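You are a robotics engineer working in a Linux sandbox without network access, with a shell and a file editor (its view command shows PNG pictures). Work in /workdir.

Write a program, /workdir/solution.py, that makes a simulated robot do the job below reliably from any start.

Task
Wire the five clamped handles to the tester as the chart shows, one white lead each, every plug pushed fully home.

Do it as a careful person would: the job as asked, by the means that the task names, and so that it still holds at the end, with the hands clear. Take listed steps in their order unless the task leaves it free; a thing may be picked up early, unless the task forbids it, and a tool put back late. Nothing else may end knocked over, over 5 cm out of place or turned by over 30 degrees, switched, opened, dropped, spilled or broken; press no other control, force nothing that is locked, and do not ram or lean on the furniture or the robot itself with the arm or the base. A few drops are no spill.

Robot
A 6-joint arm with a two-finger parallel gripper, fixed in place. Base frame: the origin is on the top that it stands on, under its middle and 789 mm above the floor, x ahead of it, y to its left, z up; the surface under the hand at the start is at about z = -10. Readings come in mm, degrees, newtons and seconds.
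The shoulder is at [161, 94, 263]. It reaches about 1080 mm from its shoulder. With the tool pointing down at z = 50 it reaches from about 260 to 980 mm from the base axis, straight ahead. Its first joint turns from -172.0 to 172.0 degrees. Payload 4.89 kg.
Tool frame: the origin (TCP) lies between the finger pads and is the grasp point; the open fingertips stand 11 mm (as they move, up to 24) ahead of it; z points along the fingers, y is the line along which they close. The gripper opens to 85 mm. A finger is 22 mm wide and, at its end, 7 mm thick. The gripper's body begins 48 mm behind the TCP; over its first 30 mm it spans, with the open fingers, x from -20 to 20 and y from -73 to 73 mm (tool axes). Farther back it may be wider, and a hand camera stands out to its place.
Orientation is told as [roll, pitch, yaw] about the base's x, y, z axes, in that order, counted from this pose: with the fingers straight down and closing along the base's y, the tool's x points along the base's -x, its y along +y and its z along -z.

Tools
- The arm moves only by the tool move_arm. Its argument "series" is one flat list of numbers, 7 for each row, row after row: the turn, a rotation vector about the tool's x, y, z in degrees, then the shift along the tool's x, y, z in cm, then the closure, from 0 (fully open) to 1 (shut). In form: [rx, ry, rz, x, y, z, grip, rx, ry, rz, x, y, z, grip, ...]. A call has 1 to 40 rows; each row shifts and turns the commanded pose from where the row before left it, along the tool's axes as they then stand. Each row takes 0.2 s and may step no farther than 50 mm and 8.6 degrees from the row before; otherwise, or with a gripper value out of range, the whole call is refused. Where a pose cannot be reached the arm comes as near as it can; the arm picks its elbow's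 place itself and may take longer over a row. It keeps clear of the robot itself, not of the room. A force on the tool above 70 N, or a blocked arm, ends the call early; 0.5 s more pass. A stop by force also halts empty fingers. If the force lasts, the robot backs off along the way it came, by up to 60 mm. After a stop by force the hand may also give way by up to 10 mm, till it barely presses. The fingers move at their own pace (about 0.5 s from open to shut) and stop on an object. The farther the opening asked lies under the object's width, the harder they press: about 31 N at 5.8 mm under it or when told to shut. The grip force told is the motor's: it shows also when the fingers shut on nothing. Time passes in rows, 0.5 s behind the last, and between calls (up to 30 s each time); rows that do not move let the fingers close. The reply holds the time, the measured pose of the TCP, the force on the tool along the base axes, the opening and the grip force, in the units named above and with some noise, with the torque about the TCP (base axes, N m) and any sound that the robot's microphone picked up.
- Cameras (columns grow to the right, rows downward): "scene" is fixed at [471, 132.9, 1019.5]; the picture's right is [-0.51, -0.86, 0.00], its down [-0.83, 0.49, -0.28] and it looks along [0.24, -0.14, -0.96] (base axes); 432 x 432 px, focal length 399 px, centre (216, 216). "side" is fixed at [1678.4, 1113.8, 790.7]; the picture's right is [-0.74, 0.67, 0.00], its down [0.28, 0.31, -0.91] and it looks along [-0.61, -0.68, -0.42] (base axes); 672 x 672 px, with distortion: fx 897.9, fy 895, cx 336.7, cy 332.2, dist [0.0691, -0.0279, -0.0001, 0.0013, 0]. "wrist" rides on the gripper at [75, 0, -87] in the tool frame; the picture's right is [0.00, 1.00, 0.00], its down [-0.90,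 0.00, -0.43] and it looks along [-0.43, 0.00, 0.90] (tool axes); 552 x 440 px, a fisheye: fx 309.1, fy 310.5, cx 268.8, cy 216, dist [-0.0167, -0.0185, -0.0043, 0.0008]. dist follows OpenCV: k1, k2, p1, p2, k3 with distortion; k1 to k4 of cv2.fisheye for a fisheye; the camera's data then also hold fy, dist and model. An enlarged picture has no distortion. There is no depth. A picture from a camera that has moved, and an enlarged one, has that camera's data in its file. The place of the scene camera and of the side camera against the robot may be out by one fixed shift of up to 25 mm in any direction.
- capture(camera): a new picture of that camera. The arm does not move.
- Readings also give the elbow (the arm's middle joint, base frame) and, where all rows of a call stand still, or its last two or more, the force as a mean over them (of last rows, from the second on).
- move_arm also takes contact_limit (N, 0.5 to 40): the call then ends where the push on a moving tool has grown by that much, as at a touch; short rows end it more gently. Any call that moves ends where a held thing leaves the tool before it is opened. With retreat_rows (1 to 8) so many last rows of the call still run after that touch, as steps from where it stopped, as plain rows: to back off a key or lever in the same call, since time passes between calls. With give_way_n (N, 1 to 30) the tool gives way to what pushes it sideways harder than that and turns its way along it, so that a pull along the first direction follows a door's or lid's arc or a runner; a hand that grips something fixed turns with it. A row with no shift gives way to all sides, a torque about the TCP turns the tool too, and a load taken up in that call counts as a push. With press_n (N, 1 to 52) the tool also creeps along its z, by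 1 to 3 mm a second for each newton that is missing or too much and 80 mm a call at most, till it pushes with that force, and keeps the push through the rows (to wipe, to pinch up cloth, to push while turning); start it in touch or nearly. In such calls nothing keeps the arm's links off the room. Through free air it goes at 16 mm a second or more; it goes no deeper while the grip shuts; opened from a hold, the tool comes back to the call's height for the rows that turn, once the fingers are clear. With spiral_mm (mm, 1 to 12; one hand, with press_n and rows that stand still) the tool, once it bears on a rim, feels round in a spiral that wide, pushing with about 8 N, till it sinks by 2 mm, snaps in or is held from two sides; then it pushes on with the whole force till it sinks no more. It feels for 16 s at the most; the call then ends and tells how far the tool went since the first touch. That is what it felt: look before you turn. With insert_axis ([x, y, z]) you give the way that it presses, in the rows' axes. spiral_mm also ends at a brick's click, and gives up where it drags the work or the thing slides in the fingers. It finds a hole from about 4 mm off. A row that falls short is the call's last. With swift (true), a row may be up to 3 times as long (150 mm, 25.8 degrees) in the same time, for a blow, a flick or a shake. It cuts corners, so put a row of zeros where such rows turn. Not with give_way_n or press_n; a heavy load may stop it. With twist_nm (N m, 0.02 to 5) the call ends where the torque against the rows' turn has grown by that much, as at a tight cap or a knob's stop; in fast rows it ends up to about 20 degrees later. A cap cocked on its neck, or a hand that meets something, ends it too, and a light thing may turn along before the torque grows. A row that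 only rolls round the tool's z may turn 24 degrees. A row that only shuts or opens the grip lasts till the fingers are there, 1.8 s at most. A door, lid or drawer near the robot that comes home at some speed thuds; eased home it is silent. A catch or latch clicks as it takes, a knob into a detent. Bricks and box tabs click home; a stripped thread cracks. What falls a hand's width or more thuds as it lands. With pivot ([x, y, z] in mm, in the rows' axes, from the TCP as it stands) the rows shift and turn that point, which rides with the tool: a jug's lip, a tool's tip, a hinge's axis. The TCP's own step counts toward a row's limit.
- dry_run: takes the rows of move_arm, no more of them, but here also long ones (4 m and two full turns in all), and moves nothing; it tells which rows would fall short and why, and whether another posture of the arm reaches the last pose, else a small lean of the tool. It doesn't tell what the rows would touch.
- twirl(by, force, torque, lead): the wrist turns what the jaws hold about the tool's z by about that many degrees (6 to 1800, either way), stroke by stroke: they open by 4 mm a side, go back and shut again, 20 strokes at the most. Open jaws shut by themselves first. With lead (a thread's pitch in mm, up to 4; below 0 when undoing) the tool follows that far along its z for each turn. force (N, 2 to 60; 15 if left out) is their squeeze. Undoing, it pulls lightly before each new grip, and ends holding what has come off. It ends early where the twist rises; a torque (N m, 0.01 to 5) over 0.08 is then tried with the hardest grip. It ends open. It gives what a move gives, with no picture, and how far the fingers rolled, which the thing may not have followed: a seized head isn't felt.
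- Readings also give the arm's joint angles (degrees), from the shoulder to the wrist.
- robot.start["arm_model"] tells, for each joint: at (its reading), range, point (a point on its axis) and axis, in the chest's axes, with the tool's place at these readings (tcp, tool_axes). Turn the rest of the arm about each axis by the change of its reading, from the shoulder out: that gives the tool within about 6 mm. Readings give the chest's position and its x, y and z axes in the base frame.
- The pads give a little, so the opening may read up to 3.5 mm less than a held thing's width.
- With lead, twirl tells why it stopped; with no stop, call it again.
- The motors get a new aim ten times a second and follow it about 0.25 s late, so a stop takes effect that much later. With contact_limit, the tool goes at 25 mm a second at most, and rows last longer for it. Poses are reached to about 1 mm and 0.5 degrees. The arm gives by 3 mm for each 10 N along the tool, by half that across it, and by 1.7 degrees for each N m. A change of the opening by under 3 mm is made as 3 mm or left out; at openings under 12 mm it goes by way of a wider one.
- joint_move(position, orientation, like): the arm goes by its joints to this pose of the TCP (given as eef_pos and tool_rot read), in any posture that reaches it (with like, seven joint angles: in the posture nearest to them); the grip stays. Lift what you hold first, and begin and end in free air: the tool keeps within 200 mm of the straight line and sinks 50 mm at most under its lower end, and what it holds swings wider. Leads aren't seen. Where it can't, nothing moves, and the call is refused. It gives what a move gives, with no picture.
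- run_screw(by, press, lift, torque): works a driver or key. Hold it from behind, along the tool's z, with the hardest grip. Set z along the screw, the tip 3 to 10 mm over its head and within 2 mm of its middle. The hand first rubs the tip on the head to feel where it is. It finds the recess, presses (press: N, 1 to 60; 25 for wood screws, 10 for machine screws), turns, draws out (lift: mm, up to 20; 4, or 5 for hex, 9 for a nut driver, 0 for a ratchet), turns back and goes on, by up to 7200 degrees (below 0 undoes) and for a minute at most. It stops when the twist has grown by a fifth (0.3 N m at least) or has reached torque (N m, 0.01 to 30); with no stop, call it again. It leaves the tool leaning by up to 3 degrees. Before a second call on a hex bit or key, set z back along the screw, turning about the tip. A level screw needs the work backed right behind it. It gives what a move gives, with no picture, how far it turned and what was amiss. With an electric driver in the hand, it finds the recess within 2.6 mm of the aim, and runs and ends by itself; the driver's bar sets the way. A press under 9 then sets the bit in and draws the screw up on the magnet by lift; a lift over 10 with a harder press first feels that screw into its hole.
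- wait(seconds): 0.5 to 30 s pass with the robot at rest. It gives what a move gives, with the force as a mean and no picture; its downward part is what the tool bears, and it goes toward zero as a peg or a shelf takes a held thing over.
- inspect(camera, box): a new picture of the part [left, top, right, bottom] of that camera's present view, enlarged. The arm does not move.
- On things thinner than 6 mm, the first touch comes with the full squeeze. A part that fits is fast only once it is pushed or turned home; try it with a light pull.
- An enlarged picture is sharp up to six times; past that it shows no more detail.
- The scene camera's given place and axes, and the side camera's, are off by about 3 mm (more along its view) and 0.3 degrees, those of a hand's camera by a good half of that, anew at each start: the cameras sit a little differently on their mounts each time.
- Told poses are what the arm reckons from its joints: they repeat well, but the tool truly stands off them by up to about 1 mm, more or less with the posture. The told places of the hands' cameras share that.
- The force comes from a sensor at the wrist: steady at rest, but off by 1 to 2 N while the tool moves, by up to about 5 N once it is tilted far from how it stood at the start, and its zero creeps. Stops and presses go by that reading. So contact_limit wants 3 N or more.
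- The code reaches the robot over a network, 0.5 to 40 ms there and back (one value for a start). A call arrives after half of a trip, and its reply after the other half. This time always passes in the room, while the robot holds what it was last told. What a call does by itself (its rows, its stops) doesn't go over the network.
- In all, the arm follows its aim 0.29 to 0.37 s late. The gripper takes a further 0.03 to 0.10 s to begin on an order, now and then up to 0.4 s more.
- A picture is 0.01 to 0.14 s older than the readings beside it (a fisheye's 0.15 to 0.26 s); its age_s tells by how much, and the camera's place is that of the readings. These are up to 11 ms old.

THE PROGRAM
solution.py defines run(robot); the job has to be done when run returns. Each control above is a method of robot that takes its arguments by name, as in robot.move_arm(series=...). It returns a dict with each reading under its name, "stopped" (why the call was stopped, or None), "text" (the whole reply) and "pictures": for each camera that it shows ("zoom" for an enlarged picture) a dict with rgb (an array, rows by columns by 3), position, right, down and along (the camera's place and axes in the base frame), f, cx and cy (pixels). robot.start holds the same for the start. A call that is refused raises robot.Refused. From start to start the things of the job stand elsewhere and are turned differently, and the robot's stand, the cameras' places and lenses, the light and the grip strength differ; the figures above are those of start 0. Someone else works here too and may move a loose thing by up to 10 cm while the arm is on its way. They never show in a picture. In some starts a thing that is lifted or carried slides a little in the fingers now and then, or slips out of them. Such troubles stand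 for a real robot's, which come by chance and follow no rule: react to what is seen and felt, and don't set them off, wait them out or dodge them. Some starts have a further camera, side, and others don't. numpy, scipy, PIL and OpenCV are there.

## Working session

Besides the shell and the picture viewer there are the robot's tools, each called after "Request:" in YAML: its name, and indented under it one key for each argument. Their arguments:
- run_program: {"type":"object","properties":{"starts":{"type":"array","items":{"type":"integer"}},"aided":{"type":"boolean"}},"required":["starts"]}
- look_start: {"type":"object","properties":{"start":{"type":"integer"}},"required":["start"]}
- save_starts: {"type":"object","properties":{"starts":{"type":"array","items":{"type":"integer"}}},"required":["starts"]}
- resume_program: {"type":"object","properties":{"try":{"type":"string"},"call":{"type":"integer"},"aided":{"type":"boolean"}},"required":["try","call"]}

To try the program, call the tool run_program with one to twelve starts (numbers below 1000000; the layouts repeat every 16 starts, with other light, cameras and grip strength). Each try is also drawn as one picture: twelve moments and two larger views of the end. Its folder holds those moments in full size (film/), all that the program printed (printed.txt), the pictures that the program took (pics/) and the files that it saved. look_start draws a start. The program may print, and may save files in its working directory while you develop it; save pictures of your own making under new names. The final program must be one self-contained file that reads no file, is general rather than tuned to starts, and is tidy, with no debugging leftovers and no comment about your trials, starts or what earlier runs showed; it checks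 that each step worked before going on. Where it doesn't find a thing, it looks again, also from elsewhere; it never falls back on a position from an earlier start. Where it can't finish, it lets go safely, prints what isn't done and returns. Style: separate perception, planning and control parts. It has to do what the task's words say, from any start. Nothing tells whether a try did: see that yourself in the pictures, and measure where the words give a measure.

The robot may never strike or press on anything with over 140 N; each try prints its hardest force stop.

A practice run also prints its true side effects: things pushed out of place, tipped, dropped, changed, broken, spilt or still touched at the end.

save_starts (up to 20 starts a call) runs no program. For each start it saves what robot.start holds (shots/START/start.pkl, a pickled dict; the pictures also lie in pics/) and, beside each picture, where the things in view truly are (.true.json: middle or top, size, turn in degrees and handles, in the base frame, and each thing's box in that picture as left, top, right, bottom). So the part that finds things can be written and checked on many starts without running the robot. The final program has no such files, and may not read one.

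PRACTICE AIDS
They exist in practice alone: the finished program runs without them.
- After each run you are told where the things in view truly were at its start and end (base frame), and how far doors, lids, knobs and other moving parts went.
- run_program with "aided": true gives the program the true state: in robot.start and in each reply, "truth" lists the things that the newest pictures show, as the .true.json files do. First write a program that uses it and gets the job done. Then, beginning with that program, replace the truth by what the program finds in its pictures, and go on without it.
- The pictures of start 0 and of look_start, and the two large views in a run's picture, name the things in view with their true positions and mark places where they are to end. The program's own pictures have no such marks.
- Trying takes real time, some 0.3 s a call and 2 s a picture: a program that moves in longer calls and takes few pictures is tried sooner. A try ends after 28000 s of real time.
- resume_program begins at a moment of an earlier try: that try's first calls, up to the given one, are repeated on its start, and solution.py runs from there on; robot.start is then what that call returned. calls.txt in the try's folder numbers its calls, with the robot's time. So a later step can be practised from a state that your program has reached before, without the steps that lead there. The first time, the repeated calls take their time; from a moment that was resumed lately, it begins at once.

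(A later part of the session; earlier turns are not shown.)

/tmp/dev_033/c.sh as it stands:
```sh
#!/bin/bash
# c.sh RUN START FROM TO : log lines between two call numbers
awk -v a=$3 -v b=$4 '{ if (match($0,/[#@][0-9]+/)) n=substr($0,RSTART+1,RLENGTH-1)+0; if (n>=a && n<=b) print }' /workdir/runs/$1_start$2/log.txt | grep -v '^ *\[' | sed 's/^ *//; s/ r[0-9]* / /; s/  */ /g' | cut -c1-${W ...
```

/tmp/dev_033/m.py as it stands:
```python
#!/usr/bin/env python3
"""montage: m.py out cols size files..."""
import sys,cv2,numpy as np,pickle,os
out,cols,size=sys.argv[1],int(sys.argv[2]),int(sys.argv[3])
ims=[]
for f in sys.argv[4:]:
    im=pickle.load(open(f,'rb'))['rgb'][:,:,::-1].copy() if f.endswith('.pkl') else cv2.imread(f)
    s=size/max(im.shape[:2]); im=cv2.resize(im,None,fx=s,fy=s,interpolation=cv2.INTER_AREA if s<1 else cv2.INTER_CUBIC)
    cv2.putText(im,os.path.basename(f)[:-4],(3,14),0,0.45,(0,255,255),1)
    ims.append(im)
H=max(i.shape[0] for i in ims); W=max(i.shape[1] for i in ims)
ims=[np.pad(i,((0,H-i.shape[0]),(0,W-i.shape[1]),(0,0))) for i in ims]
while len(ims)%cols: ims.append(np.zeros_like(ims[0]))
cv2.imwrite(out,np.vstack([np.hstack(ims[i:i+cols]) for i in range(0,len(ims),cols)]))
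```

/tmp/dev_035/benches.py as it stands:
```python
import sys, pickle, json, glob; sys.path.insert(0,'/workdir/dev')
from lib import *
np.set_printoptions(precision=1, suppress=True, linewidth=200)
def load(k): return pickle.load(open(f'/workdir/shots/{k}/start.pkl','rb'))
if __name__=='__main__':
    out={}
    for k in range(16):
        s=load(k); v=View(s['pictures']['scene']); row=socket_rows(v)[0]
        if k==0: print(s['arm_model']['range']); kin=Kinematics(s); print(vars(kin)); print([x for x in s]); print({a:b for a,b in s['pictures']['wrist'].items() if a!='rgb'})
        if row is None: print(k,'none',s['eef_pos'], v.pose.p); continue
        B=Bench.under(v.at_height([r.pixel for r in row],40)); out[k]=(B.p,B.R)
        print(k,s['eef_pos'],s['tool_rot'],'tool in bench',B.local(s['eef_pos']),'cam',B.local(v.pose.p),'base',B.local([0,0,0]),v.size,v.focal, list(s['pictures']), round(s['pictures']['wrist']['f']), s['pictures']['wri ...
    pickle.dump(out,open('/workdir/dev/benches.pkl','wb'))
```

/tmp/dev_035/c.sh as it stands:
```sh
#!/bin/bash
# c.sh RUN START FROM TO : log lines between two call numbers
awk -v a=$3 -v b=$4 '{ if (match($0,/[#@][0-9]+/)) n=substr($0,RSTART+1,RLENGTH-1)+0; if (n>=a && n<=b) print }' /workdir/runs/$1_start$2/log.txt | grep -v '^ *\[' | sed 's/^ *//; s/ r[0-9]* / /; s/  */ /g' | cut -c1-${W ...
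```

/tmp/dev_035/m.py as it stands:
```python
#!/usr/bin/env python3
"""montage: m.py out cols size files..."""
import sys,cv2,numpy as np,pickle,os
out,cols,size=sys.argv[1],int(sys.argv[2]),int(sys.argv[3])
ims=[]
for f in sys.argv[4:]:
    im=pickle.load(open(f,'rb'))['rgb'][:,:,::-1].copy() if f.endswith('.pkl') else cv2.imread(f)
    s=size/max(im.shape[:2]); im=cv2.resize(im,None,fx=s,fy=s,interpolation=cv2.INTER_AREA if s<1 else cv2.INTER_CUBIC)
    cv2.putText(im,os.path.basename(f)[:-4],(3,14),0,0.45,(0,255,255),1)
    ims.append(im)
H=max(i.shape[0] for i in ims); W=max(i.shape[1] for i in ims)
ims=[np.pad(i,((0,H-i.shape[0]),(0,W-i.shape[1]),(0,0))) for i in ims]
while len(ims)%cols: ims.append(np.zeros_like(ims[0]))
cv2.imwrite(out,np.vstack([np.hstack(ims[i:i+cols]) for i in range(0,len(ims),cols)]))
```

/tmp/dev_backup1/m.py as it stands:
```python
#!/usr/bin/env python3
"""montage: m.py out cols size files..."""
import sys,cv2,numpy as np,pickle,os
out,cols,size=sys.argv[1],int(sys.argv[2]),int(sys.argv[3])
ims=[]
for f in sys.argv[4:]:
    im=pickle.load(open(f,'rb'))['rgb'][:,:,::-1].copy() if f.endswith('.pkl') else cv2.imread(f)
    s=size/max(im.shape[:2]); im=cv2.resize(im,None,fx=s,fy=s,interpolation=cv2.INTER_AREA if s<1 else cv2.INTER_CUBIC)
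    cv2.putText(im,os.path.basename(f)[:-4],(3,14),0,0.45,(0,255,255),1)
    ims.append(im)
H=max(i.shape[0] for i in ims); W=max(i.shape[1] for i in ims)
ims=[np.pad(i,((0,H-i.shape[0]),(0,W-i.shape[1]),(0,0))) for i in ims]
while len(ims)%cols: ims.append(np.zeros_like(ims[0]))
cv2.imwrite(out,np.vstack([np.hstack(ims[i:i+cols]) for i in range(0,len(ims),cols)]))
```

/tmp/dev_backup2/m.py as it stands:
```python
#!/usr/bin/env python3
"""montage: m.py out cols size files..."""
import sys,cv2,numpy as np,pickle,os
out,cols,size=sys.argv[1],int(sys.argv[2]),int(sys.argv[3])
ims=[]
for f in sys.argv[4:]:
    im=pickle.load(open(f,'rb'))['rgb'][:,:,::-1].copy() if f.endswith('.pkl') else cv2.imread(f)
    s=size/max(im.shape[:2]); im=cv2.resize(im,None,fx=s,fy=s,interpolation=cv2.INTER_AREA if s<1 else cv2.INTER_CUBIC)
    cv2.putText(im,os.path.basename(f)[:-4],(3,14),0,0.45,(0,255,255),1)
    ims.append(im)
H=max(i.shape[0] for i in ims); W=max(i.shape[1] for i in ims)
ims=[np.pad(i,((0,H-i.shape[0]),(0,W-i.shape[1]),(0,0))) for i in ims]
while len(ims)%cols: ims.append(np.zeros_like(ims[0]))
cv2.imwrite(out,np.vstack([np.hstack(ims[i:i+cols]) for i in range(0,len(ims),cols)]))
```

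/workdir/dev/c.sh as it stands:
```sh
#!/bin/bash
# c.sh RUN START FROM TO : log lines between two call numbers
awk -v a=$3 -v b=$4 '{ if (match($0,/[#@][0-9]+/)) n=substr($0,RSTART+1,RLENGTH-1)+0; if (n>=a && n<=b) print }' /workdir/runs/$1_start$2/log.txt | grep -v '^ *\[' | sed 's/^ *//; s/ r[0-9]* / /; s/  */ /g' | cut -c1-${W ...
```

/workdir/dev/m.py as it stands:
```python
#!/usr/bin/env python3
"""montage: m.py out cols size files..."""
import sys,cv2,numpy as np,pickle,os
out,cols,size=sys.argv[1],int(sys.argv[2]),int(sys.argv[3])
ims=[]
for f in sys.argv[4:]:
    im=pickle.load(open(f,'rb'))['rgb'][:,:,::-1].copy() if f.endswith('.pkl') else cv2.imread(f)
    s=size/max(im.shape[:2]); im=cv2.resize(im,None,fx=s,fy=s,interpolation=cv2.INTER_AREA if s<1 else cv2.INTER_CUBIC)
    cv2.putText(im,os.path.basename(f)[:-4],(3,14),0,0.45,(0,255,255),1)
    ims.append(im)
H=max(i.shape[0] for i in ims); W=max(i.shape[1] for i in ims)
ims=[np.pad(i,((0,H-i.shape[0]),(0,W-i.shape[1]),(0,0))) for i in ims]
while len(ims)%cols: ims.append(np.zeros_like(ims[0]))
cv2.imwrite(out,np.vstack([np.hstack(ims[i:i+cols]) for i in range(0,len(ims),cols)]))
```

```bash
cd /workdir && N=40 W=150 dev/c.sh 040 73 276 300; echo; N=60 W=130 dev/c.sh 040 73 300 470 | grep -v '^#' | grep "tail_miss\|gap_over\|ring_w\|push_home\|Trying\|wire\|close_on"; echo; N=40 W=150 dev/c.sh 040 104 270 280
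```

```text
<look_over @277 (P(337,77 h97 c348+) P(102,80 h135 c3) P(394,87 h81 c348+)) 
#278 t568.8 n25 [-278.9 -14.6 309.5] F [-0.3 0.8 -0.6] g 25.6 J6 67.2
<look_over @280 () 
#281 t571.1 n6 [-370. 74.1 302.9] F [0. 0.1 0.9] g 25.6 J6 96.3
<look_over @283 () 
#284 t575.3 n16 [228.5 106.7 306. ] F [-0.2 0.9 1.1] g 25.6 J6 125.6
<look_over @286 (P(336,77 h97 c345+) P(393,87 h81 c345+) P(98,75 h92 c3)) 
<next_lead @286 P(102,80 h135 c3) cpu1.1
#287 t580.6 n14 [94.6 87.5 56.8] F [0.6 0.5 1. ] g 25.6 J6 49.1
<nose_up @289 0.00 
#290 t582.4 n3 [104.1 81.7 45.5] F [-1.9 4.1 1.2] g 25.6 J6 50.1
#291 t583.2 n1 [104. 81.3 44.5] F [-2. 4.7 3.1] g 25.6 J6 50.7
#292 t585.5 n14 4.0 [104. 81. 34.3] F [-1. 4.4 0.6] g 25.6 J6 50.6 stopped in row 8: touch
#293 t586.9 n9 4.0 [104.4 80.7 33. ] F [0.1 3.8 0.1] g 25.6 J6 50.5 stopped in row 4: touch
#294 t587.8 n1 [104.3 80.6 33.7] F [-1.1 4.5 -0.5] g 25.6 J6 50.5
#295 t588.8 n1 [104.4 79.6 34.6] F [0.1 1.2 1.3] g 12.0 J6 49.8
<close_on @295 move(110,70 h133 z[ 0.3 -0.4 -0.9] w12 o26 c1 cost5.6) Pose([ 5.2 0. 30.1] 120.0) 
#296 t589.9 n2 [104.4 79.9 57.8] F [-0.5 1.2 0.4] g 12.0 J6 49.8
><pick @296 None 
><pick_loose_lead @296 False 
>connect_port @296
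>lay_out @296
#297 t606.6 n15 10.0 [103.3 92.4 450.5] F [ 0.5 0.7 -1.5] g 12.0 J6 43.4
#298 t614.9 n38 [-52.2 94.5 230.3] F [-0.9 1.3 -0.2] g 12.0 J6 -109.3 heard: pop
<tail_miss @299 [ 0 45] aim [-279.9 90. ] UNSEEN 
#300 t636.3 n19 10.0 [-111.9 109.3 450.1] F [-0.2 1.2 -1. ] g 12.0 J6 -107.5

<tail_miss @302 [134.2 46.9] aim [-279.9 58.5] 
<tail_miss @305 [-19.7 0.5] aim [-359.9 55. ] 
<close_on @320 SLANT(-1,128 h-85 z[ 0.1 -0.6 -0.8] w12 o26 c1 cost0.2) Pose([ 0.2 -0. 23.7] 43.2) 
<tail_miss @325 [ 39.3 -17.8] aim [-314.9 110. ] 
<push_home @337 seated 6 tip [ 9.3 0.9 -0.6] 
<gap_over_port @340 0.00 
<ring_width @340 7.90 
Trying again: the cord lies under the plug.

#270 t614.1 n2 [ 3.9 18.5 86.9] F [0.4 0. 0.1] g 12.0 J6 101.7
#271 t615.2 n2 [ 3.5 18.7 98.6] F [-0.2 0.4 -0.3] g 12.0 J6 101.6
><unplug @271 True 
>connect_port @271
>lay_out @271
#272 t619.7 n17 10.0 [ 5. 89.5 140. ] F [ 1.1 -4.2 1. ] g 12.0 J6 92.7 stopped in row 6: touch
!!SETBACK lay_out @272 the arm stopped: stopped in row 6: the force on the tool changed by as much as was asked; the commanded pose now lies on the ro
Trying again: the arm stopped: stopped in row 6: the force on the tool changed by as much as was asked; the commanded pose now lies on the row's line,
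#275 t621.4 n5 [ 3.7 36.3 107.2] F [0.1 0.7 0.2] g 12.0 J6 100.0
#276 t624.2 n8 [ 33.4 84.1 106. ] F [ -3.9 -16.4 9.1] g 12.0 J6 92.5 stopped in row 7: the force on the tool passed its limit at 92 N (the readings ar
#277 t627.0 n1 [ 34.1 78.8 110.8] F [ 0.7 -5.1 1.1] g 44.4 J6 91.9
#278 t628.2 n3 [ 33.5 86.9 141.7] F [ 4.2 -11.9 -3.2] g 44.4 J6 92.7
><let_go @278 None 
>pick_loose_lead @278
#279 t631.1 n10 [226.5 -23.6 307.2] F [-0.6 0.2 0.1] g 26.4 J6 102.3
```

```bash
cd /workdir && N=600 W=130 dev/c.sh 040 73 340 470 | grep -v '^#' | grep "tail_miss\|gap_over\|ring_w\|push_home\|Trying\|wire\|close_on"; R=runs/040_start73; ls $R/*.gap | xargs -n1 basename | tr '\n' ' '; python3 dev/m.py v/a.png 4 380 $R/s276*.pkl $R/s288*.pkl $R/s299*.pkl $R/s325*.pkl $(ls $R/s[34]*.gap | head -4 | sed 's/.gap//')
```

```text
<gap_over_port @340 0.00 
<ring_width @340 7.90 
Trying again: the cord lies under the plug.
<tail_miss @354 [96.4 -9.6] aim [-314.9 110. ] 
<tail_miss @356 [9.8 1.2] aim [-382.4 116.7] 
<push_home @373 seated 6 tip [ 9.6 1. -0.6] 
<gap_over_port @376 0.00 
<ring_width @376 7.60 
Trying again: the cord lies under the plug.
<tail_miss @390 [91.3 -4.4] aim [-314.9 110. ] 
<tail_miss @392 [4.6 4.4] aim [-378.8 113.1] 
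<push_home @407 seated 6 tip [ 8.8 1. -0.3] 
<gap_over_port @410 0.00 
<ring_width @410 23.10 
Trying again: the cord lies under the plug.
<tail_miss @424 [93.5 -5.2] aim [-314.9 110. ] 
<tail_miss @426 [10.9 1.8] aim [-380.3 113.7] 
<push_home @438 seated 6 tip [ 8.3 1.1 -0.4] 
<gap_over_port @441 0.00 
<ring_width @441 20.70 
<close_on @452 move(-282,104 h130 z[ 0. 0. -1.] w12 o26 c1 cost0.0) Pose([ 0.1 0. 20.4] 90.0) 
<close_on @468 SLANT(-232,119 h-178 z[-0.7 -0. -0.7] w12 o26 c1 cost0.1) Pose([-2.7 0. 25.4] 44.0) 
s063_wrist_wire.pkl.gap s160_wrist_wire.pkl.gap s242_wrist_wire.pkl.gap s340_wrist_wire.pkl.gap s376_wrist_wire.pkl.gap s410_wrist_wire.pkl.gap s441_wrist_wire.pkl.gap s538_wrist_wire.pkl.gap 
```

View /workdir/v/a.png

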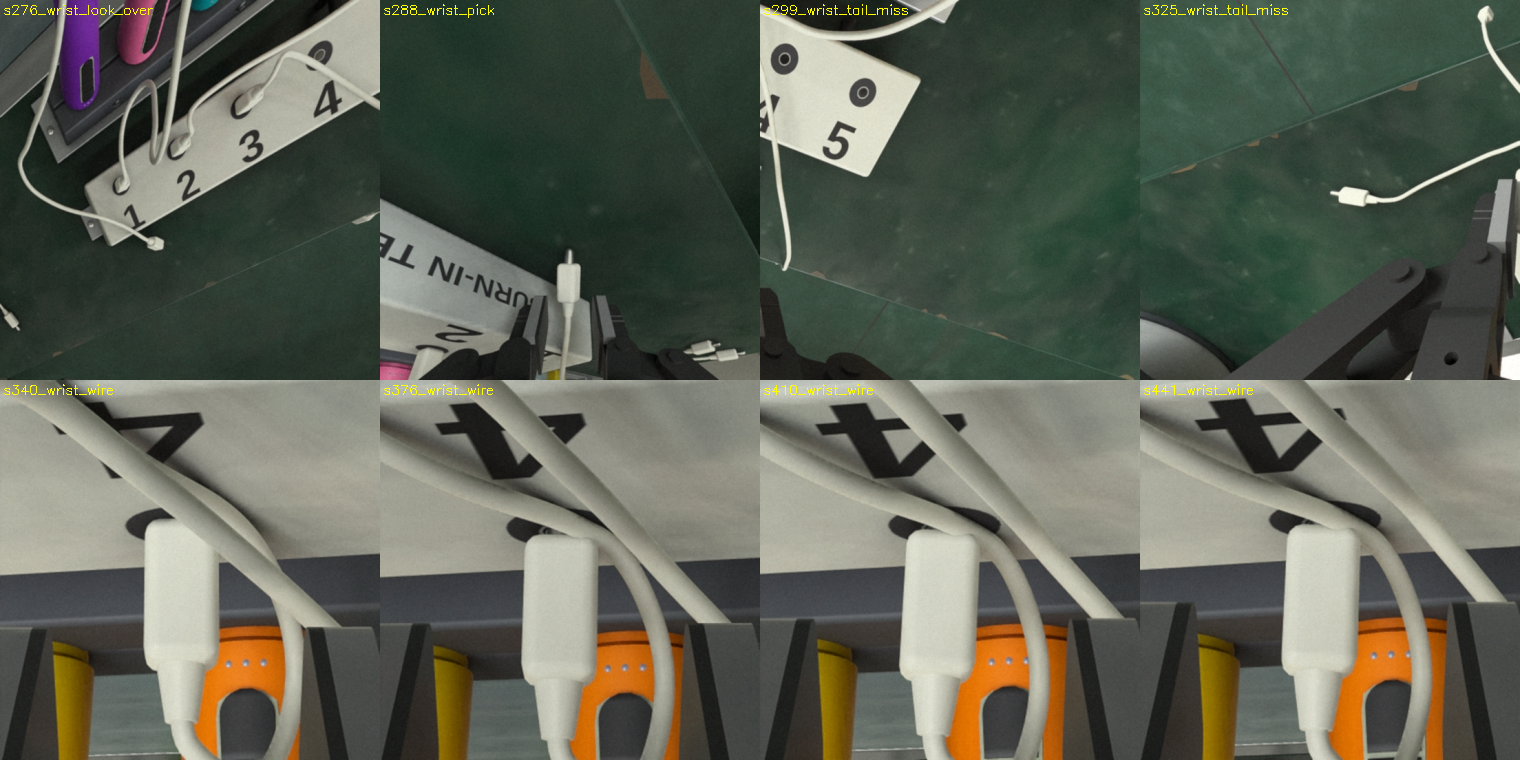

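```bash
cd /workdir; N=600 W=190 dev/c.sh 040 73 190 262 | grep -v '^#' | grep "tail_miss\|gap_over\|ring_w\|look_over\|free_end\|next_lead\|close_on"; R=runs/040_start73; ls $R/s2[2-5]*.pkl | xargs -n1 basename | tr '\n' ' '; for s in 78 99 104; do echo; echo $s; grep -h "ring_width\|gap_over\|tail_miss" runs/040_start$s/log.txt | sed 's/ *<//; s/gap_over_port/gap/; s/ring_width @[0-9]*/ring/; s/tail_miss @[0-9]* //; s/aim.*\]//; s/  */ /g' | tr '\n' ' '; done
```

```text
<close_on @190 SLANT(-109,130 h177 z[-0.4 0. -0.9] w12 o26 c1 cost0.1) Pose([ 2.6 -0. 20.8] 43.9) 
<look_over @208 (P(198,99 h109 c189+) P(236,112 h109 c423) P(282,38 h71 c282+) P(320,25 h70 c258+) P(337,77 h98 c348+) P(394,87 h81 c348+) P(295,-39 h73 c282+)) 
<next_lead @208 P(198,99 h109 c189+) cpu1.2
<close_on @216 SLANT(196,99 h109 z[-0.3 0.6 -0.8] w12 o26 c1 cost1.9) Pose([-3.1 -0. 27.2] 46.8) 
<tail_miss @220 [-20.4 -32.1] aim [-255. 110.] 
<tail_miss @222 [124.8 22.5] aim [-255. 132.5] 
<tail_miss @224 [120.6 -51.2] aim [-335. 116.7] 
<tail_miss @226 [120.4 -51.5] aim [-335. 150.] 
<gap_over_port @242 0.28 
<ring_width @242 18.60 
<look_over @245 () 
<look_over @248 () 
<look_over @251 (P(220,89 h90 c168) P(315,23 h83 c3)) 
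<find_free_end @251 P(220,89 h90 c168) cpu1.2
<close_on @259 SLANT(218,89 h90 z[-0.1 0.5 -0.9] w12 o26 c1 cost4.8) Pose([-1.1 0. 27.5] 60.5) 
s220_wrist_tail_miss.pkl s222_wrist_tail_miss.pkl s224_wrist_tail_miss.pkl s226_wrist_tail_miss.pkl s228_wrist_plug_in.pkl s242_wrist_wire.pkl s244_wrist_look_over.pkl s245_wrist_look_over.pkl s247_wrist_look_over.pkl s248_wrist_look_over.pkl s250_wrist_look_over.pkl s251_wrist_look_over.pkl s253_wrist_pick.pkl s254_wrist_pick.pkl 
78
[ 6.7 -6.9]  gap @48 0.58  ring 18.60  [4.7 7.1]  [-17.9 -20.7]  gap @131 0.50  ring 18.60  [ 0 45] UNSEEN  [-37.4 -4.2]  gap @202 0.77  ring 18.60  [-51. -12.7]  [ 17.5 -19.5]  gap @288 0.00  ring 8.10  [93.9 -1. ]  [-4.2 1.1]  gap @331 0.00  ring 22.90  [93.3 -1.4]  [-2.2 7.8]  gap @389 1.14  ring 17.90  [50.2 21. ]  [ -7.5 -12.8]  gap @468 0.16  ring 18.70  
99
[13.3 19.3]  [ 1. -14.7]  gap @74 0.96  ring 15.00  [-43.1 -60. ]  [89. 39.9]  [ 7.3 -22. ]  gap @112 0.82  ring 16.30  [-43. -60.]  [-43.3 -60. ]  [-43. -59.9]  [-43.4 -60.3]  [-43.3 -60.4]  gap @157 0.79  ring 14.80  [68.3 -1.1]  [-6.3 48.2]  [-43. -62.]  [-31.4 16.8]  gap @201 0.74  ring 14.90  [66.5 29.4]  [-44.9 -2.8]  gap @239 0.50  ring 15.00  [-42.6 -60.6]  [-43. -60.]  [-42.3 -61.2]  [56.2 41.7]  [-3.3 34.5]  gap @288 0.39  ring 15.10  [56.4 37.8]  [-43.4 -62. ]  [-51.5 46.1]  [-31.2 23. ]  gap @336 0.35  ring 15.40  [ 0 45] UNSEEN  [ 13.9 -14.8]  gap @411 0.45  ring 18.60  [-16.1 -5.4]  [ 65.2 -17.5]  [ 29.9 -11.4]  gap @517 1.07  ring 18.50  [-2.9 4.3]  [-11.1 -0.1]  gap @601 0.69  ring 18.60  [-1.8 16.5]  [ 58.8 -24.7]  [0.3 8.6]  gap @692 1.01  ring 18.60  
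104
[10.7 9.9]  [33.9 -1.2]  gap @63 0.22  ring 18.80  [ 4.8 12.4]  [-13.3 11.9]  gap @149 0.21  ring 18.70  [-16.6 -5.4]  [66.7 11.7]  [55.5 3.9]  [115.8 -50.8]  [22.4 48.8]  [84.7 4. ]  gap @260 0.00  ring 25.10  [ 0 45] UNSEEN  [14.2 -1.4]  [ 26.3 -20.8]  gap @342 0.23  ring 18.70  [-55.7 -20.2]  [-1.3 -6.9]  gap @420 0.21  ring 18.70  [18.5 13.6]  [-52.4 -5.9]  gap @504 0.21  ring 18.80  
```

```bash
cd /workdir && R=runs/040_start73; python3 dev/m.py v/a.png 5 320 $R/s220*.pkl $R/s222*.pkl $R/s226*.pkl $R/s245*.pkl $R/s251*.pkl runs/040_start78/s288*.pkl runs/040_start78/s389*.pkl runs/040_start99/s074*.pkl runs/040_start99/s336*.pkl runs/040_start104/s260*.pkl
```

```text
(no output)
```

View /workdir/v/a.png

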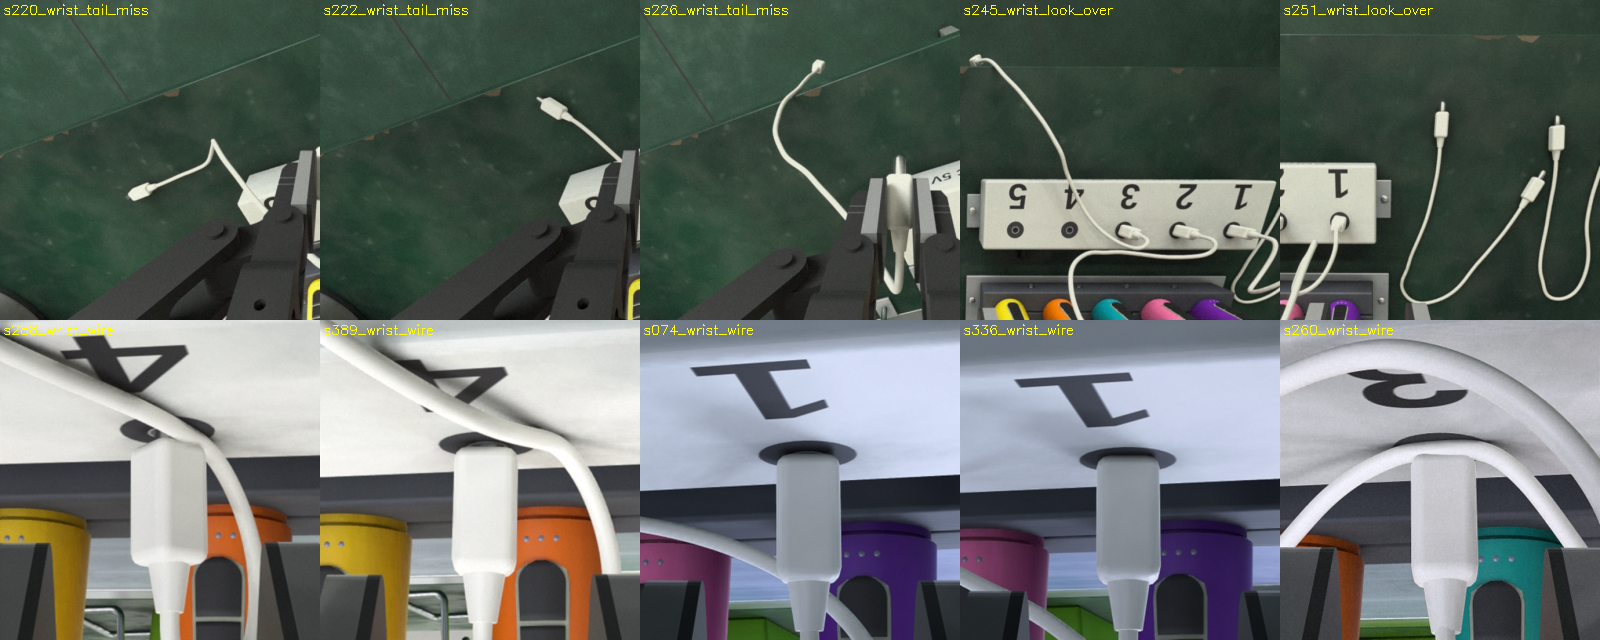

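```bash
cd /workdir
cat dev/data.py | head -30; ls runs/*/*.gap | wc -l; ls runs/*/*.gap | cut -d/ -f2 | cut -c1-3 | uniq -c; ls runs/024*/*.pkl runs/025*/*.pkl
```

```text
import sys,time,os; sys.path.insert(0,'/workdir/dev')
from benches import *
def survey_of(d, fresh=False):
    f=d+'/survey2.pkl'
    if fresh or not os.path.exists(f):
        v=View(pickle.load(open(d+'/start.pkl','rb'))['pictures']['scene']); B=Bench.under(v.at_height(port_row(v),40))
        spots=[s for g in sorted(glob.glob(d+'/s*_rig.pkl')) for s in round_spots(View(pickle.load(open(g,'rb'))))]
        pickle.dump(survey_sockets(spots,B),open(f,'wb'))
    return pickle.load(open(f,'rb'))
def tool_of(p):
    r=p['reading']; return Pose(np.array(r['eef_pos']), Rotation.from_euler('xyz',r['tool_rot'],degrees=True).as_matrix()@TOOL_DOWN)
def draw(M, plugs):
    im=cv2.cvtColor((M.white*255).astype(np.uint8),cv2.COLOR_GRAY2BGR); im[~M.seen]=(70,30,30)
    px=lambda P: np.int32(np.round(M.frame.local(P)[...,:2]/M.cell))
    for i,p in enumerate(plugs):
        c=[(0,0,255),(0,200,0),(255,100,0),(0,200,255),(255,0,255),(255,255,0)][i%6]
        cv2.polylines(im,[px(p.world([[12,6,0],[21,0,0],[12,-6,0],[-12,-6,0],[-12,6,0]]))],True,c)
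        cv2.polylines(im,[px(p.cord)],False,c)
        cv2.putText(im,'%d>%s %d'%(i,plugs.index(p.partner) if p.partner else '-',3*len(p.cord)),tuple(int(a) for a in px(p.world([30,0,0]))-[20,0]),0,0.33,c)
    return im
def tile(ims,cols,out='/workdir/v/a.png'):
    H=max(i.shape[0] for i in ims); W=max(i.shape[1] for i in ims)
    ims=[np.pad(i,((0,H-i.shape[0]+2),(0,W-i.shape[1]+2),(0,0)),constant_values=90) for i in ims]
    while len(ims)%cols: ims.append(0*ims[0])
    cv2.imwrite(out,np.vstack([np.hstack(ims[i:i+cols]) for i in range(0,len(ims),cols)]))
def rig_of(d):
    ports,handles,p,R=pickle.load(open(d+'/rig.pkl','rb')); return Bench.under(ports),ports,handles,Pose(p,R)
def pic_of(d,n): return pickle.load(open(glob.glob(d+'/s%03d_*.pkl'%n)[0],'rb'))
def map_at(d,ns,area,cell):
    B,_,_,c=rig_of(d); ps=[pic_of(d,n) for n in ns]
267
     39 027
     44 031
     43 032
     60 033
     29 034
     52 040
runs/024_start44/s001_x.pkl
runs/024_start44/s002_x.pkl
runs/024_start44/s003_x.pkl
runs/025_start44/s001_x.pkl
runs/025_start44/s002_x.pkl
runs/025_start44/s003_x.pkl
```

```bash
cd /workdir && wc -l dev/p[0-9]*.py && grep -n "def \|^class " dev/p7_job.py
```

```text
  126 dev/p0_head.py
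  153 dev/p1_view.py
  115 dev/p2_rig.py
  229 dev/p3_top.py
   92 dev/p4_kin.py
  164 dev/p5_plan.py
  310 dev/p5b_grasp.py
  199 dev/p6_ctl.py
  411 dev/p7_job.py
 1799 total
1:class Surveyor:
10:    def __init__(self, robot, arm, camera):
14:    def survey(self):
22:    def find_ports(self):
36:    def measure_sockets(self, space):
47:    def read_chart(self, space):
60:class Hand:
63:    def __init__(self, arm, camera, space):
68:    def routes(self):
71:    def pick(self, sighting):
91:    def close_on(self, grasp):
111:    def put_down(self, x, berths):
122:    def regrip(self, x, berths):
131:    def let_go(self):
147:    def plug_in(self, socket):
167:    def pin_from(self, socket):
171:    def find_socket(self, socket, seated):
185:    def pin_enters(self, socket, rest, seated, leeway):
202:    def push_home(self, socket, rest, upright, seated):
207:        def push(force, rock):
211:        def slid():
223:    def pull_out(self, rest):
231:    def unplug(self, tool, held):
251:class Job:
256:    def __init__(self, arm, camera, space):
263:    def look_over(self, area, used):
271:    def look_for_leads(self, count):
281:    def is_new(self, plug):
285:    def find_free_end(self, port):
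287:        def rest_of_way(plug):
298:    def pick_loose_lead(self, count):
310:    def tail_miss(self, goal, aim):
322:    def lay_out(self, x, side, free=True):
340:    def connect_port(self, port, free):
352:    def connect_handle(self, sighting, port, handle):
361:    def wire(self, port, handle, count):
389:    def withdraw(self):
396:def run(robot):
```

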